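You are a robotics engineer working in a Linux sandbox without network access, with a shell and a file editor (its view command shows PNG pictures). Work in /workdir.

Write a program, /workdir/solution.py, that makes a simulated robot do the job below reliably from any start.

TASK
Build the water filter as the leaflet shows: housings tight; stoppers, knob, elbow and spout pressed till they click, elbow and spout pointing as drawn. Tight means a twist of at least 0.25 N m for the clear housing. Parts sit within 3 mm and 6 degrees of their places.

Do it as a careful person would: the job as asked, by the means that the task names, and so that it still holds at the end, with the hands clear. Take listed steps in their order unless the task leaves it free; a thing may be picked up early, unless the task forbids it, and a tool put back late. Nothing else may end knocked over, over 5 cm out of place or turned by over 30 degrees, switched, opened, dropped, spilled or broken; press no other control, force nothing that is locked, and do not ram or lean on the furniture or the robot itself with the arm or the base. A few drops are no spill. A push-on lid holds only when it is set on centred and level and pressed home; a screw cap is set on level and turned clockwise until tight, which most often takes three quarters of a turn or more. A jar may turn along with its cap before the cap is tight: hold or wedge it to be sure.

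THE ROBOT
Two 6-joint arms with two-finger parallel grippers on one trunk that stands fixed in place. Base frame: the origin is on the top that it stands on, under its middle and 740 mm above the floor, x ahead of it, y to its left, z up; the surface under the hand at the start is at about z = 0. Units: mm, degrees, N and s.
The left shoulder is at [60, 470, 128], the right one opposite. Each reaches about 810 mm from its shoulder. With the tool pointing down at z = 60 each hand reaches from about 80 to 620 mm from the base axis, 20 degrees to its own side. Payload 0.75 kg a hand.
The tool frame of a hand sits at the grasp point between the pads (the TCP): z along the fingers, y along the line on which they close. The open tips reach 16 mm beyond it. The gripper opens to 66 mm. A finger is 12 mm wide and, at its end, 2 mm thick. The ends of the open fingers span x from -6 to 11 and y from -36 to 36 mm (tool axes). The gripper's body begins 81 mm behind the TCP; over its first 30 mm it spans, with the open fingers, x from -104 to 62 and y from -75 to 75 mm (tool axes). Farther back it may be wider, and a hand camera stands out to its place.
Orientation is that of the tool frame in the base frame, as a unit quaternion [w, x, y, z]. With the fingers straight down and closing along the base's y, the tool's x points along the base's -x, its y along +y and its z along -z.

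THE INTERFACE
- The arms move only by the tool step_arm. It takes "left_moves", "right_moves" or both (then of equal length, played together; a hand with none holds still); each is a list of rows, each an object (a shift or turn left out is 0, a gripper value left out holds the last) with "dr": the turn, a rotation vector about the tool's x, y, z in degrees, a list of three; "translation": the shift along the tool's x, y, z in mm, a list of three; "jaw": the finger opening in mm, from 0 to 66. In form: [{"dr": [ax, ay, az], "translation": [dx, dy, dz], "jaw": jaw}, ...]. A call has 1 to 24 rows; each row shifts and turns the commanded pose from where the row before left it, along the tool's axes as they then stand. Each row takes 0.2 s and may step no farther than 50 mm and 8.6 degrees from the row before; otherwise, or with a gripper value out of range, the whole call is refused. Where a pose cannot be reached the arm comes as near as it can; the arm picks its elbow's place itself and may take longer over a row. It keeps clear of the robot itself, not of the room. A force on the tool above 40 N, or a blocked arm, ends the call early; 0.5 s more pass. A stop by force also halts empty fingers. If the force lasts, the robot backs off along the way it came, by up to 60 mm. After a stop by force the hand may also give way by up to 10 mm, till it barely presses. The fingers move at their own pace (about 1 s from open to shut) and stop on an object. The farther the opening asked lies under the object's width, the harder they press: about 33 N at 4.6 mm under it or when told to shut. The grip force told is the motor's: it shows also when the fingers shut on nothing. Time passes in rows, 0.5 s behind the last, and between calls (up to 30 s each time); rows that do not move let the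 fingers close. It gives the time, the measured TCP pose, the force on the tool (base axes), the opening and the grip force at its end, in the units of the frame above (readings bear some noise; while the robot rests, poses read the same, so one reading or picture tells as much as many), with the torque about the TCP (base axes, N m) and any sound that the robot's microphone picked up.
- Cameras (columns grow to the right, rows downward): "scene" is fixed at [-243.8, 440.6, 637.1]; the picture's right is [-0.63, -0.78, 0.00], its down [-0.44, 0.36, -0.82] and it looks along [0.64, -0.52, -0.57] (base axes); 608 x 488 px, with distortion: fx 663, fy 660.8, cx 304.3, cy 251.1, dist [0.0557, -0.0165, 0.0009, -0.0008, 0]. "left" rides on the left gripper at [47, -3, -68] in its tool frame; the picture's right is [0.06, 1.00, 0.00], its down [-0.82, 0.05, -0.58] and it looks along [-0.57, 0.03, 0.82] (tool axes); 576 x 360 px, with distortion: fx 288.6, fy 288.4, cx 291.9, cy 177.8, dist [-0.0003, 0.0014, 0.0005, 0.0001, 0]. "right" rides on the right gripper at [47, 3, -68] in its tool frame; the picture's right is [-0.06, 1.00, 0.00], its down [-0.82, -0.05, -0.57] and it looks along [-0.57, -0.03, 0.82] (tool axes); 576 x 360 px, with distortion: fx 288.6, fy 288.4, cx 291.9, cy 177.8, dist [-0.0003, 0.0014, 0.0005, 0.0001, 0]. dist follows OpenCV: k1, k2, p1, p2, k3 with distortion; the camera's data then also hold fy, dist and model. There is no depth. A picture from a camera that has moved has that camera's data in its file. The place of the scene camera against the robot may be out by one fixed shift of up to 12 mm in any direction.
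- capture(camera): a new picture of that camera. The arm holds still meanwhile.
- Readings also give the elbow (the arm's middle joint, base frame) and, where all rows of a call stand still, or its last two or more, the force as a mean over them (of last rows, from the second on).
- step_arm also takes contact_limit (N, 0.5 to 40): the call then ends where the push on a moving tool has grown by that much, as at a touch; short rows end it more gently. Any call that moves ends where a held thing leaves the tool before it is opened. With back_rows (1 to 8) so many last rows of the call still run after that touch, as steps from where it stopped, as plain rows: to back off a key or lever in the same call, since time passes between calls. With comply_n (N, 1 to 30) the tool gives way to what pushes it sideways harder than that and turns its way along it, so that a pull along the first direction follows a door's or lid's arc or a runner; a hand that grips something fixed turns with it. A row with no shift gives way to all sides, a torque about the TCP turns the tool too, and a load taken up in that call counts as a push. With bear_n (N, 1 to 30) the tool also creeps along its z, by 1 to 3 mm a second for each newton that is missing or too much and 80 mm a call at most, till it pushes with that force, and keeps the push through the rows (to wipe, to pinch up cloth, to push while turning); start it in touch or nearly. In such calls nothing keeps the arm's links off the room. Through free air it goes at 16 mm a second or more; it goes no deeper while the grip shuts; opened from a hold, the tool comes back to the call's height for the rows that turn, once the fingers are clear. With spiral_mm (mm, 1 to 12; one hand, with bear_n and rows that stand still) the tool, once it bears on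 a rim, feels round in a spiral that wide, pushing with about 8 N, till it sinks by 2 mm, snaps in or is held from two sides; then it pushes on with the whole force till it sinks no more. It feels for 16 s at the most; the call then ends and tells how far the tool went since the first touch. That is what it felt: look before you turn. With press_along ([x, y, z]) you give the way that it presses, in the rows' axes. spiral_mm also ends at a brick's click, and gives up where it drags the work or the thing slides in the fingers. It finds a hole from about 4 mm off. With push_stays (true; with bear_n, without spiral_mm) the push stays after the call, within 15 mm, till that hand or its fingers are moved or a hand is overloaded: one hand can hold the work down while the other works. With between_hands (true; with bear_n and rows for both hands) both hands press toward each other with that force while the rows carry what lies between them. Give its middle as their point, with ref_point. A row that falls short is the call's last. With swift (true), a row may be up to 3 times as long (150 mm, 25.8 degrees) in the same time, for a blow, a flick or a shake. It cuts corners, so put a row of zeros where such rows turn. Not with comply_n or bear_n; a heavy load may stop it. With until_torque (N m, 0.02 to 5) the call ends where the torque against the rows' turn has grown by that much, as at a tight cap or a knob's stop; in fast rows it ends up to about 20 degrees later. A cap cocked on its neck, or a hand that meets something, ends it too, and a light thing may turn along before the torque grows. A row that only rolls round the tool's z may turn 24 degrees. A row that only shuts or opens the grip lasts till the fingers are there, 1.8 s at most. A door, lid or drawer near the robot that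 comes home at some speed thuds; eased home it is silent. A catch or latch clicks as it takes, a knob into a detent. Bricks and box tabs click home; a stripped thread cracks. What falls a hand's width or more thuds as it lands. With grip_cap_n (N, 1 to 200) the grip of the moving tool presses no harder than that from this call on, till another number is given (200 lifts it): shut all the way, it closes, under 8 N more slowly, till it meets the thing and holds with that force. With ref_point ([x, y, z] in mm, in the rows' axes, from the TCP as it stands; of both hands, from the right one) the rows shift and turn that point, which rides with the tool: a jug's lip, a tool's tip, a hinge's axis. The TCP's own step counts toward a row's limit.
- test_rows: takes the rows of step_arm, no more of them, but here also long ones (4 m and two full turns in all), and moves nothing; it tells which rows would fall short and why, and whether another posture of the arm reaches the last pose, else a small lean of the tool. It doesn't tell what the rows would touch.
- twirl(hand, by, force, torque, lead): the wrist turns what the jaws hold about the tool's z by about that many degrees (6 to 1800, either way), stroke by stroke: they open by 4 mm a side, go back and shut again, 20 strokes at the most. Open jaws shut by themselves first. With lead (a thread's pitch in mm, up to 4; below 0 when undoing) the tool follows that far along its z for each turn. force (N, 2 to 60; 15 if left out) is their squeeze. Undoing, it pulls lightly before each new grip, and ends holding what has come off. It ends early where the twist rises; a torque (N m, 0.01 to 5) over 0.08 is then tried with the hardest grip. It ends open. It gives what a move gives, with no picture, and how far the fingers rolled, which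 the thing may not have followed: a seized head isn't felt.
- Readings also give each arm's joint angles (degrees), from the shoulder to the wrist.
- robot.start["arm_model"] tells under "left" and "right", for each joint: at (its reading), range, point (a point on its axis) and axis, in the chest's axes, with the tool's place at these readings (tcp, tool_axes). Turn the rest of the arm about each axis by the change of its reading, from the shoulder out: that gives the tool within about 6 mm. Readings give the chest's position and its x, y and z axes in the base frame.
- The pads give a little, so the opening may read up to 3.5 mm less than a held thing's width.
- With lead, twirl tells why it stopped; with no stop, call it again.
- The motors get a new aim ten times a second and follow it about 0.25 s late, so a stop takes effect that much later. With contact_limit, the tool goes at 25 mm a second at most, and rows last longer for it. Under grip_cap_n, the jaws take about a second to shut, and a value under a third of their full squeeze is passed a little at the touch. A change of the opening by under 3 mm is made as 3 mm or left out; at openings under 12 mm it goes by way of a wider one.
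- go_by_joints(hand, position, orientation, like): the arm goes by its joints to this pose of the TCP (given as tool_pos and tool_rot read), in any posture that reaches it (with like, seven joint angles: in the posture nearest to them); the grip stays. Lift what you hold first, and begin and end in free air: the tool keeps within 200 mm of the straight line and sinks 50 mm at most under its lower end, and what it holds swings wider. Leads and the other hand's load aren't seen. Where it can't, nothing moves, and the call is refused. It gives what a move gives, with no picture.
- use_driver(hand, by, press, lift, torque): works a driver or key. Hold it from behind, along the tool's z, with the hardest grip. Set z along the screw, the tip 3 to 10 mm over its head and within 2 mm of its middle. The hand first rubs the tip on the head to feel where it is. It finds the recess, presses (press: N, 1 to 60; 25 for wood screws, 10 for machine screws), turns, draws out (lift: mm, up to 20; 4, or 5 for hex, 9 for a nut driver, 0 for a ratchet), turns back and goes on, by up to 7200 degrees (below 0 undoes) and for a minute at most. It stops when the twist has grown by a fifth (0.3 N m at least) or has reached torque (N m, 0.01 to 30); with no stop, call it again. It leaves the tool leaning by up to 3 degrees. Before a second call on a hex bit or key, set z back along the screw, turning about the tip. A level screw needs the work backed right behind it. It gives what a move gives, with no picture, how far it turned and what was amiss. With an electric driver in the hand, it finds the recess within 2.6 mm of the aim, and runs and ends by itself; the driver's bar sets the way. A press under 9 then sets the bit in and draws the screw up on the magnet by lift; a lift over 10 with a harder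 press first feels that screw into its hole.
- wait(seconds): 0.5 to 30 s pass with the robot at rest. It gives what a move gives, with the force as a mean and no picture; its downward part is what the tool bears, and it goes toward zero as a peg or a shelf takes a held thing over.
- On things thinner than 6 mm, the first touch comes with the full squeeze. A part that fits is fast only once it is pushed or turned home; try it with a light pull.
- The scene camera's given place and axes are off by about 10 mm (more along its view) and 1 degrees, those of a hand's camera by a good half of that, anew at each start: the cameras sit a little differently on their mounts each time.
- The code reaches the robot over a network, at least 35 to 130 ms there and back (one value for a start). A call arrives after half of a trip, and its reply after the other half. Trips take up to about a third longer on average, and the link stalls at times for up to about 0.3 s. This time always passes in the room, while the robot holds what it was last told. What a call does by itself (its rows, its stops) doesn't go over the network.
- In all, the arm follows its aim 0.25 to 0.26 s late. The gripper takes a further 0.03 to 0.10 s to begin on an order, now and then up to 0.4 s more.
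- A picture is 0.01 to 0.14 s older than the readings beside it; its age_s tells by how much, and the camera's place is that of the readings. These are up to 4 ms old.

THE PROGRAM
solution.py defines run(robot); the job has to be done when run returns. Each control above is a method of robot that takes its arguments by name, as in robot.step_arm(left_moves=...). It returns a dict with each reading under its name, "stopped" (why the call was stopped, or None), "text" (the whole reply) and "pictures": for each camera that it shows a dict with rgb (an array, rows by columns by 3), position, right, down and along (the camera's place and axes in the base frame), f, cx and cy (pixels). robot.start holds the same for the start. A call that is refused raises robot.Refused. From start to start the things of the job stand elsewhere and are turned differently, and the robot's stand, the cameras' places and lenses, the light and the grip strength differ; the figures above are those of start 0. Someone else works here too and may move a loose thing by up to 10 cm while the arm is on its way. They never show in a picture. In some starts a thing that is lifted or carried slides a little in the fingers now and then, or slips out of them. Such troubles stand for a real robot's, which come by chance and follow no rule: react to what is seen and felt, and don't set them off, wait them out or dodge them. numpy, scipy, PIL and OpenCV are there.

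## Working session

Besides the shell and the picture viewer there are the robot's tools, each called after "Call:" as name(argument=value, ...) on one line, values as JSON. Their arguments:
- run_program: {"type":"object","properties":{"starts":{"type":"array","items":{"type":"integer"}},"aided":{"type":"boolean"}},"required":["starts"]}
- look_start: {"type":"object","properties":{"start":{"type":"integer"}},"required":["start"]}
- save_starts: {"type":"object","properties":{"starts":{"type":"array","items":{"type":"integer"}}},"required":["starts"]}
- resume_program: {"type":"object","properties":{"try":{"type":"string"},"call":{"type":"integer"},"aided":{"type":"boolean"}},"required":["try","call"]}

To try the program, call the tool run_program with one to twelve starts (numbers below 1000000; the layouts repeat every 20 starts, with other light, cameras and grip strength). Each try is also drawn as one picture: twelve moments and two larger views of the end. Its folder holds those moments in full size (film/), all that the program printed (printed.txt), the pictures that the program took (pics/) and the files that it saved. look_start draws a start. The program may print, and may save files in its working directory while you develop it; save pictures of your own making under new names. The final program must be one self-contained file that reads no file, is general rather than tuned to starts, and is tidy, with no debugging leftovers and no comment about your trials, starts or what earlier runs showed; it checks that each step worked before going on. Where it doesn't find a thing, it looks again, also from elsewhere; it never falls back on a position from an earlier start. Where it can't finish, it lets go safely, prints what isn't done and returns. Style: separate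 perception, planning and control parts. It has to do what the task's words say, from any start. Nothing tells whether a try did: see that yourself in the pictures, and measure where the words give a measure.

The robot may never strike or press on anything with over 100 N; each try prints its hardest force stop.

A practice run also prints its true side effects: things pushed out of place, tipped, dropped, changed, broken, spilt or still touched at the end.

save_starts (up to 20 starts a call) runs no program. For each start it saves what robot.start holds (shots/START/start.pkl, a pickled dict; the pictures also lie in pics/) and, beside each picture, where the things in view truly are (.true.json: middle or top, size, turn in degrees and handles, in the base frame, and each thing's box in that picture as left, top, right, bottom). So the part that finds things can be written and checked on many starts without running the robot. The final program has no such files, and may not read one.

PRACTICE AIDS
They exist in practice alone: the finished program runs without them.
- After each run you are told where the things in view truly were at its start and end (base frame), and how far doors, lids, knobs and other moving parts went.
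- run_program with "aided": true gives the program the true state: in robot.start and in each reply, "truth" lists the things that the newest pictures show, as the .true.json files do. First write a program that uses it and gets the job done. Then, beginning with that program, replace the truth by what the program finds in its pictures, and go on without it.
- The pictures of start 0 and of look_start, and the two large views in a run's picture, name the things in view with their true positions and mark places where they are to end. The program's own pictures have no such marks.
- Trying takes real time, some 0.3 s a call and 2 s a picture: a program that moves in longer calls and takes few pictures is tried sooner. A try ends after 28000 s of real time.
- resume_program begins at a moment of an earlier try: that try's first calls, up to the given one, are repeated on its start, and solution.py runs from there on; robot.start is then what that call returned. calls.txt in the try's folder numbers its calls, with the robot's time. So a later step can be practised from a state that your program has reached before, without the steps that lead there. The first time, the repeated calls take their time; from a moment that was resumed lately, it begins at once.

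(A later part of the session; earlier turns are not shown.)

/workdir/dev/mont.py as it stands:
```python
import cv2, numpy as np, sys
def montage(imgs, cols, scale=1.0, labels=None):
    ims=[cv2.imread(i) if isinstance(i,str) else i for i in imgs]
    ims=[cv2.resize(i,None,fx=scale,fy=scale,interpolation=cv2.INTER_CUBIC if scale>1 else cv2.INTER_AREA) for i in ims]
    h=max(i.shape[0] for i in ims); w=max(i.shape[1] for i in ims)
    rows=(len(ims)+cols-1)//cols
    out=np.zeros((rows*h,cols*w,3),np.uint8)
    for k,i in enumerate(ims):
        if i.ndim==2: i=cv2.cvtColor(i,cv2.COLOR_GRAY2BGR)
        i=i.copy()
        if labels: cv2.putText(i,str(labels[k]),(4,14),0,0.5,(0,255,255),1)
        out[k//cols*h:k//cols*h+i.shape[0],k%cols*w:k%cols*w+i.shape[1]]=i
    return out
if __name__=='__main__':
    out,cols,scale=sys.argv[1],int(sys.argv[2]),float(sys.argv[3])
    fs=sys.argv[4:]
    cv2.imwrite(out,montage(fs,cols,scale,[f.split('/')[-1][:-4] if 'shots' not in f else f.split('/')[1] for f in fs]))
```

```bash
cd /workdir; for s in 80 90 94 97 99 88 84 87; do echo "== $s"; grep "FAILURE\|BLOCKED\|UNSURE\|POKE\|STANCE\|SEARCH\|END" runs/040_start$s/log.txt | cut -c1-190; done
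```

```text
Runs of one call are PARALLEL (3 starts same time as 1). Run 029/030: spout slips in tube grip at 20N -> low grip on collar works. Late steps OK on 0,1,3,8.
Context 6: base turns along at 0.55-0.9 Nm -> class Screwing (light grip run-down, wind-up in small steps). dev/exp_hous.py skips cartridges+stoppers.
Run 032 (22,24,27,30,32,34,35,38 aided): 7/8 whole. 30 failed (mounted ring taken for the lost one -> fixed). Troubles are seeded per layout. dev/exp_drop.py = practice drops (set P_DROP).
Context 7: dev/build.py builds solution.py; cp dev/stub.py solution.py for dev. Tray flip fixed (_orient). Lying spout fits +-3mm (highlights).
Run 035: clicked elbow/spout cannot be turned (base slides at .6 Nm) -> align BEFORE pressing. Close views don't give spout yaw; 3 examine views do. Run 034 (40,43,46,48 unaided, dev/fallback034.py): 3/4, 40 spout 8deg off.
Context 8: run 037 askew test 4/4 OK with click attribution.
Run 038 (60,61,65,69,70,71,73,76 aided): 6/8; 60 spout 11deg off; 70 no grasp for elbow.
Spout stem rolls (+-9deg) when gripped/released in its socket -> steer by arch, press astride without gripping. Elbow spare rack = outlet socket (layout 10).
== 80
[106]   lower BLOCKED [ 0.7 -1.1 32.8] f [ 4.9 -9.5  1.7]
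[612]   put drip catcher [ 120.  -125.    10.2] y-120 t0 UNSURE TRUE [ 120. -123.   10.] y60.0 t0
[817]   lower BLOCKED [-1.8 -0.2 18.4] f [ -3.8 -10.6   6.2]
[834]   put spout [380.8 -50.4 108.2] y110 t0 UNSURE TRUE [384. -50. 109.] y112.0 t4
[870]   put spout [380.2 -48.7 107.6] y109 t0 UNSURE 
[885] STANCE press spout [381.2 -53.5 109.4] y110 t2 askew 0.5 left w12 lean20 cost0.3
[897]   put spout [383.3 -51.7 108.5] y112 t2 UNSURE 
[897] POKE True
[905] END 1468s cpu 223s views 112
== 90
[62] FAILURE Lost('the ring is not where it was') ['_bring', 'put', 'travel', 'follow', 'drive', 'send']
[62] SEARCH ring [401.3  58.3  16.5] y44 t37 TRUE [386.  55.   3.] y177.0 t0
[267] FAILURE NoWay('the left arm cannot reach the pose') ['_bring', 'put', '_lower', 'settle', 'glide', 'joints_for']
[348]   put stopper [327.1 -74.7 139.2] y-45 t0 UNSURE TRUE [328. -74. 140.] y145.0 t0
[932]   put spout [298.7  28.5 108.2] y150 t0 UNSURE TRUE [303.  25. 109.] y146.0 t3
[949] STANCE steer spout [300.5  25.4 107.5] y146 t3 askew 3.33 left w9 lean-40 cost0.2
[972] STANCE press spout [301.7  27.  107.9] y149 t3 askew 0.74 left w12 lean20 cost0.2
[987]   put spout [302.3  27.1 107.7] y149 t3 UNSURE 
[987] POKE True
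[996] END 1646s cpu 249s views 122
== 94
[319]   lower BLOCKED [-0.8  0.1  6.9] f [-1.5  1.7  5.9]
[330]   lower BLOCKED [-0.9  0.1  6.6] f [-2.2  3.6  6.1]
[363] FAILURE Lost('the housing is not where it was') ['_bring', 'put', 'travel', 'follow', 'drive', 'send']
[363] SEARCH housing [ 497.4 -413.4   68.4] y61 t1 TRUE [ 496. -415.   79.] y-86.0 t2
[799] STANCE press spout [ 389.2 -122.8  107.9] y90 t4 askew 1.29 left w12 lean-30 cost0.7
[818]   put spout [ 389.4 -122.3  108.1] y91 t3 UNSURE 
[818] POKE True
[826] END 1365s cpu 188s views 102
== 97
[283]   put stopper [269.6  22.9 139.2] y60 t0 UNSURE TRUE [272.  23. 140.] y-177.0 t0
[777]   put spout [345.  -55.5 108.3] y1 t0 UNSURE TRUE [343. -58. 109.] y2.0 t3
[794] STANCE press spout [341.9 -58.6 107.8] y2 t3 askew 1.34 right w12 lean20 cost0.3
[811]   put spout [341.4 -57.9 107.9] y2 t4 UNSURE 
[811] POKE True
[820] END 1359s cpu 175s views 94
== 99
[649] FAILURE Lost('the elbow is not where it was') ['_bring', 'put', 'travel', 'follow', 'drive', 'send']
[649] SEARCH elbow [ 343.5 -384.7   17.9] y20 t1 TRUE [ 425. -367.   12.] y25.0 t90
[767]   put spout [216.1 -58.4 108.1] y-165 t0 UNSURE 
[781] STANCE press spout [218.3 -57.4 107.6] y-164 t3 askew 0.48 right w12 lean-20 cost0.3
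[796]   put spout [217.9 -59.1 107.2] y-166 t4 UNSURE 
[796] POKE True
[806] END 1369s cpu 187s views 98
== 88
[167]   put white cartridge [ 294.3 -192.    93.4] y109 t0 UNSURE TRUE [ 295. -189.   94.] y154.0 t0
[754]   put spout [360.4 -15.3 108.1] y95 t0 UNSURE 
[770] STANCE press spout [359.  -18.5 107.7] y95 t4 askew 0.33 left w12 lean20 cost0.3
[787]   put spout [358.8 -17.5 107.2] y95 t4 UNSURE 
[787] POKE True
[795] END 1303s cpu 167s views 97
== 84
[235]   put orange cartridge [ 266.2 -226.6   93.4] y124 t0 UNSURE TRUE [ 268. -227.   94.] y154.0 t0
[798] END 1270s cpu 173s views 89
== 87
[71]   lower BLOCKED [ 1.5 -0.8 35.1] f [ 1.7 -2.6  4.6]
[587] FAILURE Failure('the drip catcher has moved') ['_bring', 'take', '_grip']
[780]   put spout [194.9 -91.6 108.5] y-148 t0 UNSURE 
[794] STANCE press spout [199.8 -90.8 108.9] y-150 t3 askew 1.96 right w12 lean20 cost0.3
[810]   put spout [198.6 -90.3 108.2] y-148 t3 UNSURE 
[810] POKE True
[820] END 1339s cpu 174s views 99
```

```bash
cd /workdir; awk '/MOVE elbow/{f=1} /MOVE spout/{f=0} f' runs/040_start80/log.txt | cut -c1-200; for s in 90 94 97 99 88 84 87; do echo == $s;  awk '/MOVE elbow/{f=1} /MOVE spout/{f=0} f' runs/040_start$s/log.txt | grep "MOVE\|inhand\|EXAMINE\|grip" | cut -c1-200; done
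```

```text
[699] MOVE elbow [ 383.1 -364.7   13. ] y177 t90 right w35 lean-80 cost26.5 -> [ 211.1 -160.1    9. ] d8.0,0.0 1092s
[702]   track v78 q1.00 n198 [0.3 0.2 0.5] [0.1 0.3 0.8]
[706]   grip jaw 33.7 32.7 off [0.4 0.  1.2] TRUE [ 383. -362.   13.] y178.0 t90
[712]   inhand v79 q0.87 n197 [-0.4  0.5  0.1] [ 0.3  0.3 -0.3]
[720]   bear 7.0 [ 210.  -160.4    7.9] f [-0.1 -0.1 11.8]
[720]   lower ok [-1.1 -0.3 -1.1] f [-0.1 -0.1 11.8]
[724]   track v80 q1.01 n198 [-1.3 -0.2 -0.5] [ 0.1  0.  -0.1]
[724]   put elbow [ 208.7 -140.2    8.6] y-150 t90 sure TRUE [ 209. -140.    8.] y-150.0 t90
[724] MOVE elbow [ 208.7 -140.2    8.6] y-150 t90 right w35 lean50 cost18.4 -> [ 390.5 -384.6    3.6] d0.0,16.0 1146s
[728]   track v81 q0.97 n180 [-0.  -0.7 -3.7] [4.  1.  0.2]
[732]   grip jaw 33.7 33.1 off [ 0.1  0.1 -1.4] TRUE [ 209. -140.    8.] y-150.0 t90
[739]   inhand v82 q0.99 n186 [-0.9 -1.8  0. ] [-0.4 -0.3  1. ]
[739]   socket 0.51 n160 [ 0.2  0.8 -0.3] [-0.  -0.  -0.1]
[750]   bear 7.0 [ 391.9 -383.1    4.8] f [ 7.6  3.6 14.9]
[750]   lower ok [1.2 0.8 1.5] f [ 7.6  3.6 14.9]
[754]   track v83 q0.76 n179 [-0.   0.1  1.1] [0.1 0.1 2.1]
[754]   put elbow [ 383.6 -378.2   22.3] y-38 t0 sure TRUE [ 386. -375.   24.] y-37.0 t0
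[754] MOVE elbow [ 383.6 -378.2   22.3] y-38 t0 right w18 lean-20 cost7.9 -> [ 445.7 -232.6   32.5] d12.0,12.0 1207s
[759]   track v84 q1.18 n140 [ 1.   0.6 -0.1] [-0.5  0.1  0.5]
[764]   grip jaw 16.5 33.6 off [ 0.3 -0.   0.1] TRUE [ 387. -375.   24.] y-36.0 t0
[770]   inhand v85 q1.35 n175 [-0.2  0.3  0.6] [0.5 0.3 1.1]
[770]   socket 0.66 n47 [-0.  -0.4 -0.4] [ 0.  -0.   0.9]
[781]   bear 7.0 [ 445.4 -232.7   34.7] f [-4.1 -0.5  8.2]
[781]   lower ok [-0.2 -0.1  2.2] f [-4.1 -0.5  8.2]
[782]   bear 12.0 [ 445.2 -233.    34.5] f [ 3.   2.2 15.4]
[783]   bear 17.0 [ 445.4 -233.    34.4] f [ 5.1  1.8 18.3]
[784] << heard: snap
[784]   bear 22.0 [ 445.5 -232.8   33.3] f [ 3.3  2.  24. ]
[788]   track v86 q1.02 n193 [-0.4  0.7  2.1] [ 1.3 -0.2  4.2]
[788]   put elbow [ 448.9 -240.7   52.4] y114 t1 sure TRUE [ 451. -237.   52.] y122.0 t0
[795]   find v89 r30 elbow ['1.03  [ 449.8 -240.5   52.2] y121 t1']
[795]   socket 0.70 n515 [-0.1 -0.2  0.3] [ 0.  -0.   0.1]
[795] EXAMINE True elbow [ 449.7 -240.7   52.2] y121 t1 TRUE [ 451. -237.   52.] y122.0 t0
== 90
[787] MOVE elbow [ 431.9 -282.2   12.1] y5 t89 right w36 lean20 cost41.4 -> [ 228.  -149.1    9. ] d0.0,0.0 1270s
[797]   grip jaw 36.0 32.9 off [-0.5  0.  -0.5] TRUE [ 433. -280.   12.] y6.0 t90
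[801]   inhand v92 q0.87 n175 [ 0.4 -0.3 -0.9] [-2.3  0.2 -0.4]
[815] MOVE elbow [ 209.7 -138.9    9.2] y-90 t90 right w35 lean-40 cost32.8 -> [ 391.8 -280.2    5. ] d0.0,16.0 1318s
[828]   grip jaw 33.6 32.5 off [-0.3 -0.5 -1.5] TRUE [ 211. -137.    8.] y-91.0 t90
[833]   inhand v95 q1.07 n152 [ 0.3 -0.1  0.1] [-0.   0.   0.3]
[851] MOVE elbow [ 387.3 -272.8   22.8] y-60 t0 right w18 lean0 cost22.2 -> [467.  -68.9  32.5] d16.0,12.0 1374s
[862]   grip jaw 16.4 32.7 off [-0.6  0.1  0.1] TRUE [ 388. -272.   24.] y-59.0 t0
[867]   inhand v98 q0.86 n111 [ 0.6 -0.1  0.1] [-0.   0.1  1.5]
[900] EXAMINE True elbow [474.2 -73.4  50.5] y151 t0 TRUE [475. -73.  52.] y150.0 t0
== 94
[695] MOVE elbow [ 304.8 -400.7   12.5] y69 t88 right w35 lean50 cost19.1 -> [ 397.6 -429.8    5. ] d0.0,16.0 1132s
[705]   grip jaw 33.8 32.9 off [-0.1  0.1  0.2] TRUE [ 301. -400.   13.] y70.0 t90
[710]   inhand v83 q1.01 n188 [-0.4 -0.5 -0.1] [ 0.  -0.  -1.6]
[723] MOVE elbow [ 390.8 -424.2   23.2] y-39 t0 right w18 lean20 cost8.4 -> [ 394.3 -314.1   32.5] d16.0,12.0 1186s
[733]   grip jaw 16.6 32.6 off [-1.2  0.   0.5] TRUE [ 387. -424.   24.] y-40.0 t0
[737]   inhand v86 q1.23 n226 [ 0.  -0.2  0.5] [ 0.5 -0.  -0.5]
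[761] EXAMINE True elbow [ 394.6 -322.2   51.2] y91 t1 TRUE [ 391. -322.   52.] y91.0 t0
== 97
[652] MOVE elbow [ 385.9 -245.9   13. ] y-121 t90 right w36 lean0 cost27.3 -> [ 109.  -123.1    9. ] d4.0,0.0 1059s
[660]   grip jaw 35.8 30.1 off [-0.1  0.  -0.3] TRUE [ 386. -246.   12.] y-120.0 t90
[664]   inhand v69 q1.19 n232 [-0.8  0.2  0.6] [ 2.4 -1.1 -0.2]
[675] MOVE elbow [ 119.4 -139.4    8.5] y60 t91 right w35 lean50 cost19.1 -> [ 340.9 -280.7    3.7] d0.0,16.0 1104s
[684]   grip jaw 33.8 30.1 off [-0.  -0.2  0.2] TRUE [ 122. -139.    8.] y59.0 t90
[689]   inhand v72 q0.89 n186 [ 0.5 -0.2 -0.5] [-0.6 -0.4  0.9]
[704] MOVE elbow [ 339.4 -271.6   23. ] y-77 t0 right w35 lean20 cost8.2 -> [151.2 -55.9  32.5] d12.0,12.0 1158s
[716]   grip jaw 33.7 29.9 off [0.8 0.1 0.6] TRUE [ 341. -272.   24.] y-78.0 t0
[720]   inhand v75 q1.01 n165 [0.  0.3 0.9] [ 0.5 -0.2  0.6]
[749] EXAMINE True elbow [142.8 -59.2  51.2] y-1 t1 TRUE [145. -57.  52.] y-1.0 t0
== 99
[636] MOVE elbow [ 403.3 -338.5   12.9] y-93 t90 right w35 lean-50 cost26.7 -> [ 347.7 -379.6    4.4] d4.0,16.0 1039s
[647]   grip jaw 37.0 30.0 off [-1.2 -0.3  0.1] TRUE [ 399. -341.   13.] y-90.0 t90
[663] EXAMINE True elbow [ 428.6 -364.3   13. ] y23 t90 TRUE [ 425. -367.   12.] y25.0 t90
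[663] MOVE elbow [ 428.6 -364.3   13. ] y23 t90 right w35 lean60 cost24.9 -> [ 353.5 -391.6    5. ] d0.0,16.0 1118s
[674]   grip jaw 33.9 29.8 off [0.8 0.1 1.2] TRUE [ 424. -366.   12.] y25.0 t90
[679]   inhand v76 q0.82 n215 [ 0.2 -0.1 -0.4] [-0.4 -0.3  2.2]
[692] MOVE elbow [ 346.3 -394.2   23.1] y22 t1 right w18 lean-30 cost12.6 -> [402.9  -7.8  32.5] d16.0,12.0 1171s
[700]   grip jaw 16.5 30.1 off [ 0.  -0.1 -0.6] TRUE [ 341. -395.   24.] y22.0 t0
[704]   inhand v79 q1.06 n135 [0.4 0.1 0.3] [ 0.  -0.   0.4]
[732] EXAMINE True elbow [411.8  -6.   51.1] y-165 t0 TRUE [410.  -8.  52.] y-166.0 t0
== 88
[649] MOVE elbow [ 418.4 -310.7   13.9] y75 t89 right w35 lean-50 cost18.5 -> [ 393.1 -336.2    3.4] d0.0,16.0 1051s
[659]   grip jaw 33.7 33.2 off [-0.1  0.  -0.7] TRUE [ 419. -304.   13.] y77.0 t90
[664]   inhand v75 q1.10 n239 [-0.4 -0.2 -0.6] [ 0.   0.5 -1.5]
[677] MOVE elbow [ 384.8 -331.9   22. ] y-21 t0 right w18 lean-20 cost7.9 -> [ 375.9 -209.    32.5] d12.0,12.0 1098s
[687]   grip jaw 16.5 33.5 off [0.1 0.1 0.2] TRUE [ 386. -326.   24.] y-19.0 t0
[693]   inhand v78 q1.33 n195 [-0.  -0.3 -0.5] [-0.3  0.1  0.9]
[722] EXAMINE True elbow [ 376.7 -216.5   51.2] y95 t0 TRUE [ 376. -213.   52.] y96.0 t0
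== 84
[659] MOVE elbow [ 365.8 -400.5   13. ] y-50 t90 right w36 lean-20 cost28.5 -> [99.9 -6.1  9. ] d8.0,0.0 1039s
[667]   grip jaw 35.8 33.4 off [ 0.5 -0.   1. ] TRUE [ 369. -401.   12.] y-49.0 t90
[674]   inhand v72 q1.07 n215 [-0.9  0.1 -1.2] [ 6.4  4.1 -0.4]
[688] MOVE elbow [120.4  -6.4   8.7] y120 t90 right w35 lean50 cost19.2 -> [ 340.8 -380.8    3.9] d0.0,16.0 1099s
[697]   grip jaw 33.8 33.0 off [ 1.4  0.2 -1.1] TRUE [123.  -7.  10.] y121.0 t90
[702]   inhand v75 q0.99 n188 [ 0.8 -0.4 -0.1] [-0.3 -0.2  2.8]
[719] MOVE elbow [ 341.1 -371.    22.3] y-100 t0 right w35 lean-10 cost7.8 -> [289.9  -3.   32.5] d16.0,12.0 1150s
[727]   grip jaw 33.8 33.3 off [-0.1  0.1 -0.5] TRUE [ 344. -371.   24.] y-99.0 t2
[731]   inhand v78 q1.09 n130 [-0.1 -0.1  0.4] [-0.2  0.4  0.5]
[760] EXAMINE True elbow [296.1   7.9  51.2] y-118 t0 TRUE [296.   4.  52.] y-117.0 t0
== 87
[673] MOVE elbow [ 346.3 -310.5   13. ] y98 t90 right w35 lean-50 cost30.9 -> [ 341.  -329.3    5. ] d12.0,16.0 1090s
[681]   grip jaw 33.8 33.0 off [-0.3  0.  -0.5] TRUE [ 349. -310.   12.] y99.0 t90
[685]   inhand v77 q1.14 n170 [ 0.5 -0.1 -0.8] [-0.1  0.  -0. ]
[702] MOVE elbow [ 337.2 -339.2   22.3] y81 t0 right w18 lean-30 cost12.6 -> [358.7  13.4  32.5] d16.0,12.0 1143s
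[713]   grip jaw 16.6 33.1 off [-0.5  0.1 -0.4] TRUE [ 341. -338.   24.] y79.0 t0
[718]   inhand v80 q0.96 n132 [-0.4 -0.2  0.3] [-0.1  0.1 -0.7]
[745] EXAMINE True elbow [365.2  19.8  51.6] y-149 t0 TRUE [369.  17.  52.] y-149.0 t0
```

```bash
cd /workdir && cat src/c_parts.py
```

```text
# =============================================================================
# The kit: the shape of each part about its own foot, and where it belongs.
# =============================================================================

def post(x, y, low, high, radius, shows="abs", **options):
    return Cylinder((x, y, low), (x, y, high), radius, shows, **options)


def ridge(start, end, low, high, radius, shows="s"):
    """A low wall with a rounded top, along x or y."""
    return [Box((*np.subtract(start, radius), low), (*np.add(end, radius), high - radius), "", hides=False),
            Cylinder((*start, high - radius), (*end, high - radius), radius, shows, hides=False)]


def fence(middle, half, low, high, radius, corner=0.0, shows="s"):
    (x0, y0), (x1, y1) = np.subtract(middle, half), np.add(middle, half)
    sides = [((x0 + corner, y), (x1 - corner, y)) for y in (y0, y1)]
    sides += [((x, y0 + corner), (x, y1 - corner)) for x in (x0, x1)]
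    return [solid for start, end in sides for solid in ridge(start, end, low, high, radius, shows)]


def on_axis(*heights):
    return [(0, 0, z) for z in heights]


class Pinch:
    """A way to take a part between the pads, told in a frame on the part.

    The pads meet the frame's z axis, depth beyond the TCP, and reach down to the height tip. They
    close along its y turned by one of the yaws, and the hand may lean about that line. Where they
    don't grip, they close only to the width.
    """

    def __init__(self, width, tip, depth, frame=np.eye(4), yaws=(0,), leans=range(-90, 91, 10), cost=0.0,
                 play=6.0, grips=True, presses=True):
        self.width, self.tip, self.depth, self.frame = width, tip, depth, frame
        self.yaws, self.leans, self.cost, self.grips, self.presses = yaws, leans, cost, grips, presses
        self.opening = width + 2 * play


class Kind:
    """A sort of thing. Turned about its z by a multiple of symmetry it is the same (0: by any angle).

    Rests are its poses on a level floor and perches those on a rack or neck. Marks are the points where it shows
    each colour, and clarity is the share of its edges that a picture shows. It is held with the force grip and
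    let go at the height drop, or in the pose slant to its seat where the hand needs that to pass the housings.
    """

    def __init__(self, name, solids, symmetry=0, pinches=(), rests=(), perches=(), marks=None, clarity=0.8,
                 clicks=False, grip=200.0, drop=0.0, slant=np.eye(4)):
        self.name, self.solids, self.symmetry = name, solids, symmetry
        self.pinches, self.clicks, self.grip, self.drop, self.slant = pinches, clicks, grip, drop, slant
        self.rests, self.perches = list(rests), list(perches)
        self.marks, self.clarity = marks or {"any": on_axis(0)}, clarity
        self.skin = np.vstack([solid.skin() for solid in solids])
        self.bounds = Box(self.skin.min(0) - 5, self.skin.max(0) + 5)
        self.twins = np.array([turn(z=angle) for angle in range(0, 360, symmetry or 15)])


TRAY_TOP = 4.0
TRAY_HALF = np.array([138.5, 128.5])
BASE_HALF = np.array([150.0, 75.0])
DECK = 32.0
NECK_TOP = 48.0
NECKS = [(-95.0, 35.0), (0.0, 35.0), (95.0, 35.0)]
INLET, VALVE, FRAME, OUTLET = [(x, -44.0) for x in (-118.0, -52.0, 30.0, 118.0)]
RING_RACKS = [(-82.0, y, 10.8) for y in (-84.0, 0.0, 84.0)]
ELBOW_RACK, SPOUT_RACK = (-5.0, 70.0, 5.0), (12.0, -91.0, 7.0)

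STANDING = np.eye(4)
TRAY_SOLIDS = [Box((-140, -130, -9), (140, 130, 2), "", hides=False)] + fence((0, 0), TRAY_HALF, 0, 11.5, 1.6, 8)
SPOUT_LINE = ([(0.0, 0.0, z) for z in np.arange(44.0, 104.0, 3.0)]
              + [(44 - 44 * np.cos(a), 0.0, 104 + 44 * np.sin(a)) for a in np.linspace(0, np.pi, 47)]
              + [(88.0, 0.0, 101.0), (88.0, 0.0, 98.0)])

BASE = Kind(
    "base", [Box((*-BASE_HALF, 2), (*BASE_HALF, DECK), "tu", soft=3.0)]
    + [post(*neck, DECK, NECK_TOP, 21, soft=1.9) for neck in NECKS]
    + [post(*neck, NECK_TOP, 65, 5, "bs", soft=2.5) for neck in NECKS]
    + [post(*INLET, DECK, 44.5, 11, "absB", bore=5), post(*VALVE, DECK, 36.3, 12.1),
       post(*VALVE, 36.3, 47, 3.5, ""), post(*OUTLET, DECK, 50.5, 13, "bB", bore=6.6)]
    + fence(FRAME, (38.2, 26.2), DECK, 38, 1.8, shows=""), 360, rests=[STANDING])
LEFT_TRAY = Kind(
    "left tray", TRAY_SOLIDS + [solid for x, y, z in RING_RACKS for side in (-12, 12)
                                for solid in ridge((x - 30, y + side), (x + 30, y + side), 2, z, 2)],
    360, rests=[STANDING], clarity=0.62)
RIGHT_TRAY = Kind(
    "right tray", TRAY_SOLIDS + [post(*ELBOW_RACK[:2], TRAY_TOP, 18, 11, "absB", bore=5),
                                 post(*SPOUT_RACK[:2], TRAY_TOP, 22, 12, "abs")],
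    360, rests=[STANDING], clarity=0.62)
RING = Kind(
    "ring", [post(0, 0, 0.4, 4.6, 26, "absAB", bore=21.5, is_open=True)],
    pinches=[Pinch(52, 0.3, 13, leans=(-10, 0, 10), cost=1.0), Pinch(52, -2.5, 12, leans=range(-50, 51, 10))],
    rests=[STANDING], perches=[shift(z=NECK_TOP - DECK)],
    marks={"blue": [apply(turn(z=angle), (23.7, 0, 2.5)) for angle in range(0, 360, 45)]}, grip=16.0, drop=7.0)
SEDIMENT, CARBON, CERAMIC = CARTRIDGES = [Kind(
    colour + " cartridge", [post(0, 0, 0, 5, 16.9, "as"), post(0, 0, 5, 89.4, 16.3, "absB", bore=6.5)],
    pinches=[Pinch(33, 52, 8)], rests=[STANDING, shift(z=16.6) @ turn(y=90)],
    marks={colour: on_axis(15, 30, 45, 60)}, clarity=clarity)
    for colour, clarity in (("white", 0.64), ("black", 0.72), ("orange", 0.75))]
STOPPER = Kind(
    "stopper", [post(0, 0, 0, 8, 4.8, "as"), post(0, 0, 8, 17.9, 11.9, "abs", soft=1.0)],
    pinches=[Pinch(23.5, 10.5, 12)],
    rests=[STANDING, shift(z=11.9) @ turn(y=90), shift(z=3.2) @ turn(y=44), shift(z=17.9) @ turn(y=180)],
    marks={"green": grid_of((-5, 5), (-5, 5), [13])}, clicks=True)
HOUSING = Kind(
    "housing", [post(0, 0, 0, 14, 25.9, "as"), post(0, 0, 14, 116.5, 24.2, "as"),
                post(0, 0, 116.5, 120.3, 25.7), post(0, 0, 120.3, 136, 17.8)],
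    pinches=[Pinch(48.5, 92, 8)], rests=[STANDING, shift(z=25.8) @ turn(y=90)],
    marks={"white": grid_of((-8, 8), (-8, 8), [130])}, clarity=0.58)
CATCHER = Kind(
    "drip catcher", [Box((-35.2, -23.2, 0), (35.2, 23.2, 20.2), soft=2.0),
                     Lines([((x, -13, 20.3), (x, 13, 20.3)) for x in (-21.1, -14.05, 0, 14.05, 21.1)])], 180,
    pinches=[Pinch(46, 9, 10, shift(x), leans=range(-50, 51, 10), cost=abs(x) / 20) for x in (0, -10, 8, -20, 15)],
    rests=[STANDING], marks={"grey": grid_of((-24, 0, 24), (-12, 12), [10])}, clarity=0.68,
    slant=shift(z=3) @ turn(x=8))
KNOB = Kind(
    "knob", [post(0, 0, 0, 17.6, 14.7, glossy=True)],
    pinches=[Pinch(29.5, 4, 10)], rests=[STANDING, shift(z=14.8) @ turn(y=90)],
    marks={"grey": grid_of((-6, 6), (-6, 6), [9])}, clicks=True)
ELBOW = Kind(
    "elbow", [post(0, 0, 0, 13, 4.5, "as"), post(0, 0, 13, 36, 9, soft=1.5),
              Cylinder((0, 0, 26.5), (22, 0, 26.5), 7.5, "bs"), Cylinder((22, 0, 26.5), (26, 0, 26.5), 6.3)], 360,
    pinches=[Pinch(18, 18, 9, yaws=(0, 180), leans=range(-50, 51, 5)),
             Pinch(35, 21, 11.5, shift(8.5), (90, 270), cost=0.3, play=4.5),
             Pinch(18, 28, 13, yaws=(-15, 15, 165, 195), leans=range(-50, 51, 5), cost=1.5),
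             Pinch(15, 21, 10, shift(17), (0, 180), range(-20, 21, 5), cost=1.5, presses=False)]
    + [Pinch(width, -5, 10, shift(x, 0, z) @ turn(x=side), (0, 180), (-20, 0, 20), cost=0.5, play=4.5, presses=False)
       for width, x, z in ((15, 20, 26.5), (36, 0, 18)) for side in (-90, 90)],
    rests=[shift(z=9) @ turn(x=90), shift(z=9) @ turn(x=-90)], perches=[shift(z=1)],
    marks={"blue": [(24.5, 0, 26.5)], "white": on_axis(17, 24, 31) + [(12, 0, 26.5)]}, clarity=0.6, clicks=True)
SPOUT = Kind(
    "spout", [post(0, 0, 0, 17, 6, "as"), post(0, 0, 17, 42.3, 10), Pipe(SPOUT_LINE, 4.5),
              post(88, 0, 87, 97, 5.5, "s")], 360,
    pinches=[Pinch(9, tip, 9, yaws=yaws, leans=range(-lean, lean + 1, 10), cost=cost + poor_sight, presses=False)
             for tip, lean, cost in ((46, 70, 0.0), (64, 30, 0.8), (82, 20, 2.0))
             for yaws, poor_sight in ((range(-110, 111, 10), 0.0), (range(120, 241, 20), 1.5))]
    + [Pinch(20, 24, 9, yaws=range(0, 360, 30), cost=2.5, presses=False)],
    rests=[shift(z=8) @ turn(x=92), shift(z=8) @ turn(x=-92)], perches=[shift(z=1)],
    marks={"any": SPOUT_LINE[::12]}, clarity=0.56, clicks=True)
ARCH_PINCHES = [Pinch(9, -8, 8, shift(44, 0, 104) @ turn(y=30) @ shift(z=44) @ turn(x=side), (0, 180),
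                      range(-70, 71, 10), cost=abs(side) / 30, play=10.0, presses=False) for side in range(-40, 41, 20)]

# The leaflet, step by step: kinds of parts and their seats in the frame of the base.
STEPS = [[(RING, shift(*neck, DECK)) for neck in NECKS],
         [(kind, shift(*neck, 48.7)) for kind, neck in zip(CARTRIDGES, NECKS)],
         [(STOPPER, shift(*neck, 131.3)) for neck in NECKS],
         [(HOUSING, shift(*neck, 46.0)) for neck in NECKS],
         [(CATCHER, shift(*FRAME, DECK)), (KNOB, shift(*VALVE, 37.6)), (ELBOW, shift(*INLET, 32.5) @ turn(z=180))],
         [(SPOUT, shift(*OUTLET, 34.3) @ turn(z=180))]]
PARTS = [kind for step in STEPS for kind, _ in step]
THREAD_PITCH, THREAD_LENGTH = 3.0, 9.3
TRAYS = [LEFT_TRAY, RIGHT_TRAY]
RACKS = {RING: (LEFT_TRAY, RING_RACKS), ELBOW: (RIGHT_TRAY, [ELBOW_RACK]), SPOUT: (RIGHT_TRAY, [SPOUT_RACK])}
SPARE_RACKS = {ELBOW: (BASE, [(*OUTLET, 37.0)])}
```

```bash
cd /workdir && cat dev/env.py; cat dev/show.py; sed -n '/^def track/,$p' src/e_vision.py
```

```text
import glob, pickle, sys, json, time, os
os.environ['OPENBLAS_NUM_THREADS']='1'
sys.path.insert(0,'/workdir/dev')
for _f in sorted(glob.glob('/workdir/src/*.py')): exec(compile(open(_f).read(),_f,'exec'))
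from mont import montage
np.set_printoptions(precision=2, suppress=True, linewidth=200)
def draw(v,items,scale=1.5,step=4,in_hand=False,mask=False):
    im=np.clip(v.image[:,:,::-1],0,255).astype(np.uint8).copy()
    if mask: im[v.free==0,0]=160
    im=cv2.resize(im,None,fx=scale,fy=scale,interpolation=cv2.INTER_CUBIC)
    for it in items:
        for c in Fitter([v],it[0],in_hand=in_hand).contours(it[1],step):
            for u in c.pixels: cv2.circle(im,tuple(np.round(((u+.5)*scale-.5)*16).astype(int).tolist()),11,it[2] if len(it)>2 else (0,0,255),-1,cv2.LINE_AA,4)
    return im
def save(ims,cols,scale=1.0,labels=None,name='a'): cv2.imwrite(f'/workdir/view/{name}.jpg',montage(ims,cols,scale,labels),[1,92])
def load_views(run):
    out=[]; f=open(f'/workdir/runs/{run}/views.pkl','rb')
    while True:
        try: out.append(pickle.load(f))
        except Exception: return out
_ST=pickle.load(open('/workdir/shots/0/start.pkl','rb'))
def mkview(d,errors=None,load=None):
    if d.get('load'): load=(Thing(KINDS[d['load'][0]],np.eye(4)),d['load'][1])
    m=ArmModel(d['side'],_ST); m.nominal_mount=d['mount0']; m.set_errors(d['errors'] if errors is None else errors)
    pic=dict(d['pic']); pic['rgb']=cv2.imdecode(pic['rgb'],1)
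    v=View(pic,m,d['joints'],d['jaw'],load); v.truth=d['truth']; v.number=d['n']; return v
def crop(v,items,centre,size,out=400,step=3,in_hand=False,flip=True):
    c=v.pixels(np.array([centre],float))[0]; d=apply(inverse(v.pose),centre)[2]; half=size/2*v.focal[0]/d; s=out/(2*half)
    sg=-1 if flip else 1
    M=np.array([[sg*s,0,out/2-sg*s*c[0]],[0,sg*s,out/2-sg*s*c[1]]])
    im=cv2.warpAffine(np.clip(v.image[:,:,::-1],0,255).astype(np.uint8),M,(out,out),flags=cv2.INTER_CUBIC)
    for it in items:
        for k in Fitter([v],it[0],in_hand=in_hand).contours(it[1],step):
            for u in k.pixels@M[:,:2].T+M[:,2]: cv2.circle(im,tuple(np.round(u*16).astype(int).tolist()),14,it[2] if len(it)>2 else (0,0,255),-1,cv2.LINE_AA,4)
    return im
def strength(v,solids,T,px=1.5,blockers=()):
    cs=Fitter([v],solids,blockers).contours(T,px)
    if not cs: return np.zeros(0)
    c=cs[0]; return length(sample(v.slope_x,c.pixels)*c.normals[:,:1]+sample(v.slope_y,c.pixels)*c.normals[:,1:])
def tune(par,build,vts,keys,span=1.5,N=9):
    for k in keys:
        ds=np.linspace(-span,span,N); sc=[]
        for d in ds:
            S=build({**par,k:par[k]+d}); sc.append(np.mean(np.sqrt(np.concatenate([strength(v,S,T) for v,T in vts]))))
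        i=int(np.clip(np.argmax(sc),1,N-2)); l,m,r=sc[i-1:i+2]
        par[k]=round(float(par[k]+ds[i]+np.clip(0.5*(l-r)/min(l-2*m+r,-1e-9),-1,1)*(ds[1]-ds[0])),2)
    return par
KINDS={k.name:k for k in list(globals().values()) if isinstance(k,Kind)}
def replayed(run):
    E,TH=pickle.load(open(f'/workdir/runs/{run}/replay.pkl','rb')); W=World()
    for n,p in TH:
        if KINDS[n].rests: W.add(KINDS[n],p)
    W.mark_explored(); return W,[mkview(d,E[d['side']=='right']) for d in load_views(run)]
def snap(run,call):
    f=open(f'/workdir/runs/{run}/snaps.pkl','rb')
    while (d:=pickle.load(f))[0]<call: pass
    W=World(); W.things=[]
    for n,p,m,s in [e for e in d[1] if e[0] in KINDS]: t=W.add(KINDS[n],p); t.mounted,t.sure=m,s
    M=[ArmModel(s,_ST) for s in('left','right')]
    for m,s in zip(M,d[2]): m.nominal_mount=s['M']; m.set_errors(s['E'])
    return W,M,[[(KINDS[n],p) for n,p in s] for s in d[3]],d[2]
def world_of(d):
    W=World()
    for n,p in d['world']: W.add(KINDS[n],p)
    return W
class _Fake:
    def __init__(s,cam,side): s.mount=ArmModel(side,_ST).mount; s.T=cam@inverse(s.mount)
    def tool(s,j): return s.T
def picview(path,jaw):
    j=json.load(open(path[:-4]+'.json')); j['rgb']=cv2.imread(path)[:,:,::-1]
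    return View(j,_Fake(given_camera_pose(j),'left' if 'left' in path else 'right'),None,jaw)
def on_base(v,B):
    best=None
    for k in range(6):
        r=np.random.default_rng(k); g=(v.tool@from_vector(r.normal(size=6)*(4,4,4,2,2,2)*(k>0))@inverse(v.tool))@B
        f=Fitter([v],BASE.solids[:1]+[post(*n,157,173,17.8) for n in NECKS]+[post(*n,37,51,25.9,'as') for n in NECKS]+BASE.solids[10:11]).fit(g,spread_about(v.tool,g,[7,7,7,3,3,3]),6)
        if best is None or f.score*f.count>best.score*best.count: best=f
    v.model.T=B@inverse(best.pose)@v.model.T; v.refresh(); return best
exec(open('/workdir/dev/env.py').read())
D=load_views(sys.argv[1]); ns=[int(a) for a in sys.argv[4:]] or range(len(D)); ims=[]
for n in ns:
    d=D[n]; v=mkview(d); ims.append(draw(v,[(KINDS[d['load'][0]].solids,v.tool@d['load'][1])] if d['load'] else [],float(sys.argv[3]),5,True))
save(ims,int(sys.argv[2]),1,[f"{n} {D[n]['tag']}" for n in ns])
```

```bash
cd /workdir && python3 dev/show.py 040_start80 2 1.3 84 85 86 && grep -n "def track" -A22 src/*.py | sed 's/^src[^ ]*py-[0-9]*-//' | head -120; sed -n 760,790p runs/040_start80/calls.txt | cut -c1-200
```

```text
src/g_finder.py:144:def track(fitter, kind, pose, reach=1.0):
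    """The fit of a part that should be close to a pose."""
    spreads = [(1.0, 0.5, 0.5, 2.0), reach * np.array([2.5, 1.5, 3.0, 6.0])]
    return fitter.fit_nearest(pose, [spread_of(kind, pose, *spread) for spread in spreads])


src/g_finder.py:150:def track_socket(fitter, pose, seat):
    """The fit of a level thing that should be close to a pose, above all near the seat."""
    spreads = [(0.7, 0.7, 0.4, 0.1, 0.1, 0.2), (2.5, 2.5, 0.5, 0.1, 0.1, 0.8), (7, 7, 0.5, 0.1, 0.1, 2.5)]
    return fitter.fit_nearest(pose, [spread_about(shift(*seat[:3, 3]), pose, spread) for spread in spreads])


src/g_finder.py:156:def track_in_hand(view):
    """The fit of the held part, which may have slid down or swung between the pads."""
    thing, in_hand = view.load
    pose, pads = view.tool @ in_hand, view.tool @ shift(PAD_MIDDLE, 0, 8)
    firm = spread_about(pads, pose, [0.7, 0.3, 0.7, 0.5, 0.7, 0.5]) + np.diag([0, 0, 0, 0, 0, 3.0 ** 2])
    slid = firm + spread_of(thing.kind, pose, 0, 6, 0, 0)
    swung = [slid + spread_about(pads, pose, [2.5, 0.3, 2.5, swing / 5, swing, swing / 5]) for swing in (7, 25)]
    fitter = Fitter([view], thing.kind.solids, in_hand=True)
    fits = [fitter.fit_nearest(pose, [firm, slid, *swung])]
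    if quality(thing.kind, fits[0]) < 0.75:
        for guess in [pads @ turn(y=swing) @ inverse(pads) @ pose for swing in (-60, -40, -20, 20, 40, 60)]:
            fit = fitter.fit(guess, spread_about(pads, guess, [4, 0.3, 4, 2, 8, 2]), 2)
            fits += [fit] * (quality(thing.kind, fit) > 0.95 and fit.count > 80)
    return max(fits, key=lambda fit: quality(thing.kind, fit))


def is_upright(pose):
    return pose[2, 2] > 0.997


@functools.cache
def sparse_outline(kind, bearing):
    """A few points of the outline that a kind of thing shows from afar in this direction."""
760 1221.8 s step_arm
761 1222.6 s step_arm
762 1224.0 s step_arm
763 1224.7 s step_arm
764 1225.9 s step_arm
765 1227.4 s step_arm
766 1228.6 s step_arm
767 1234.0 s step_arm
768 1235.5 s step_arm
769 1236.3 s step_arm
770 1236.3 s capture
771 1237.5 s step_arm
772 1238.2 s step_arm
773 1239.0 s step_arm
774 1239.7 s step_arm
775 1240.7 s step_arm
776 1241.4 s step_arm
777 1242.2 s step_arm
778 1243.0 s step_arm
779 1243.7 s step_arm
780 1244.7 s step_arm
781 1245.6 s step_arm
782 1246.6 s step_arm
783 1247.5 s step_arm
784 1248.5 s step_arm
785 1250.3 s step_arm
786 1251.2 s step_arm
787 1252.8 s step_arm
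788 1252.8 s capture
789 1254.8 s step_arm
790 1256.0 s step_arm
```

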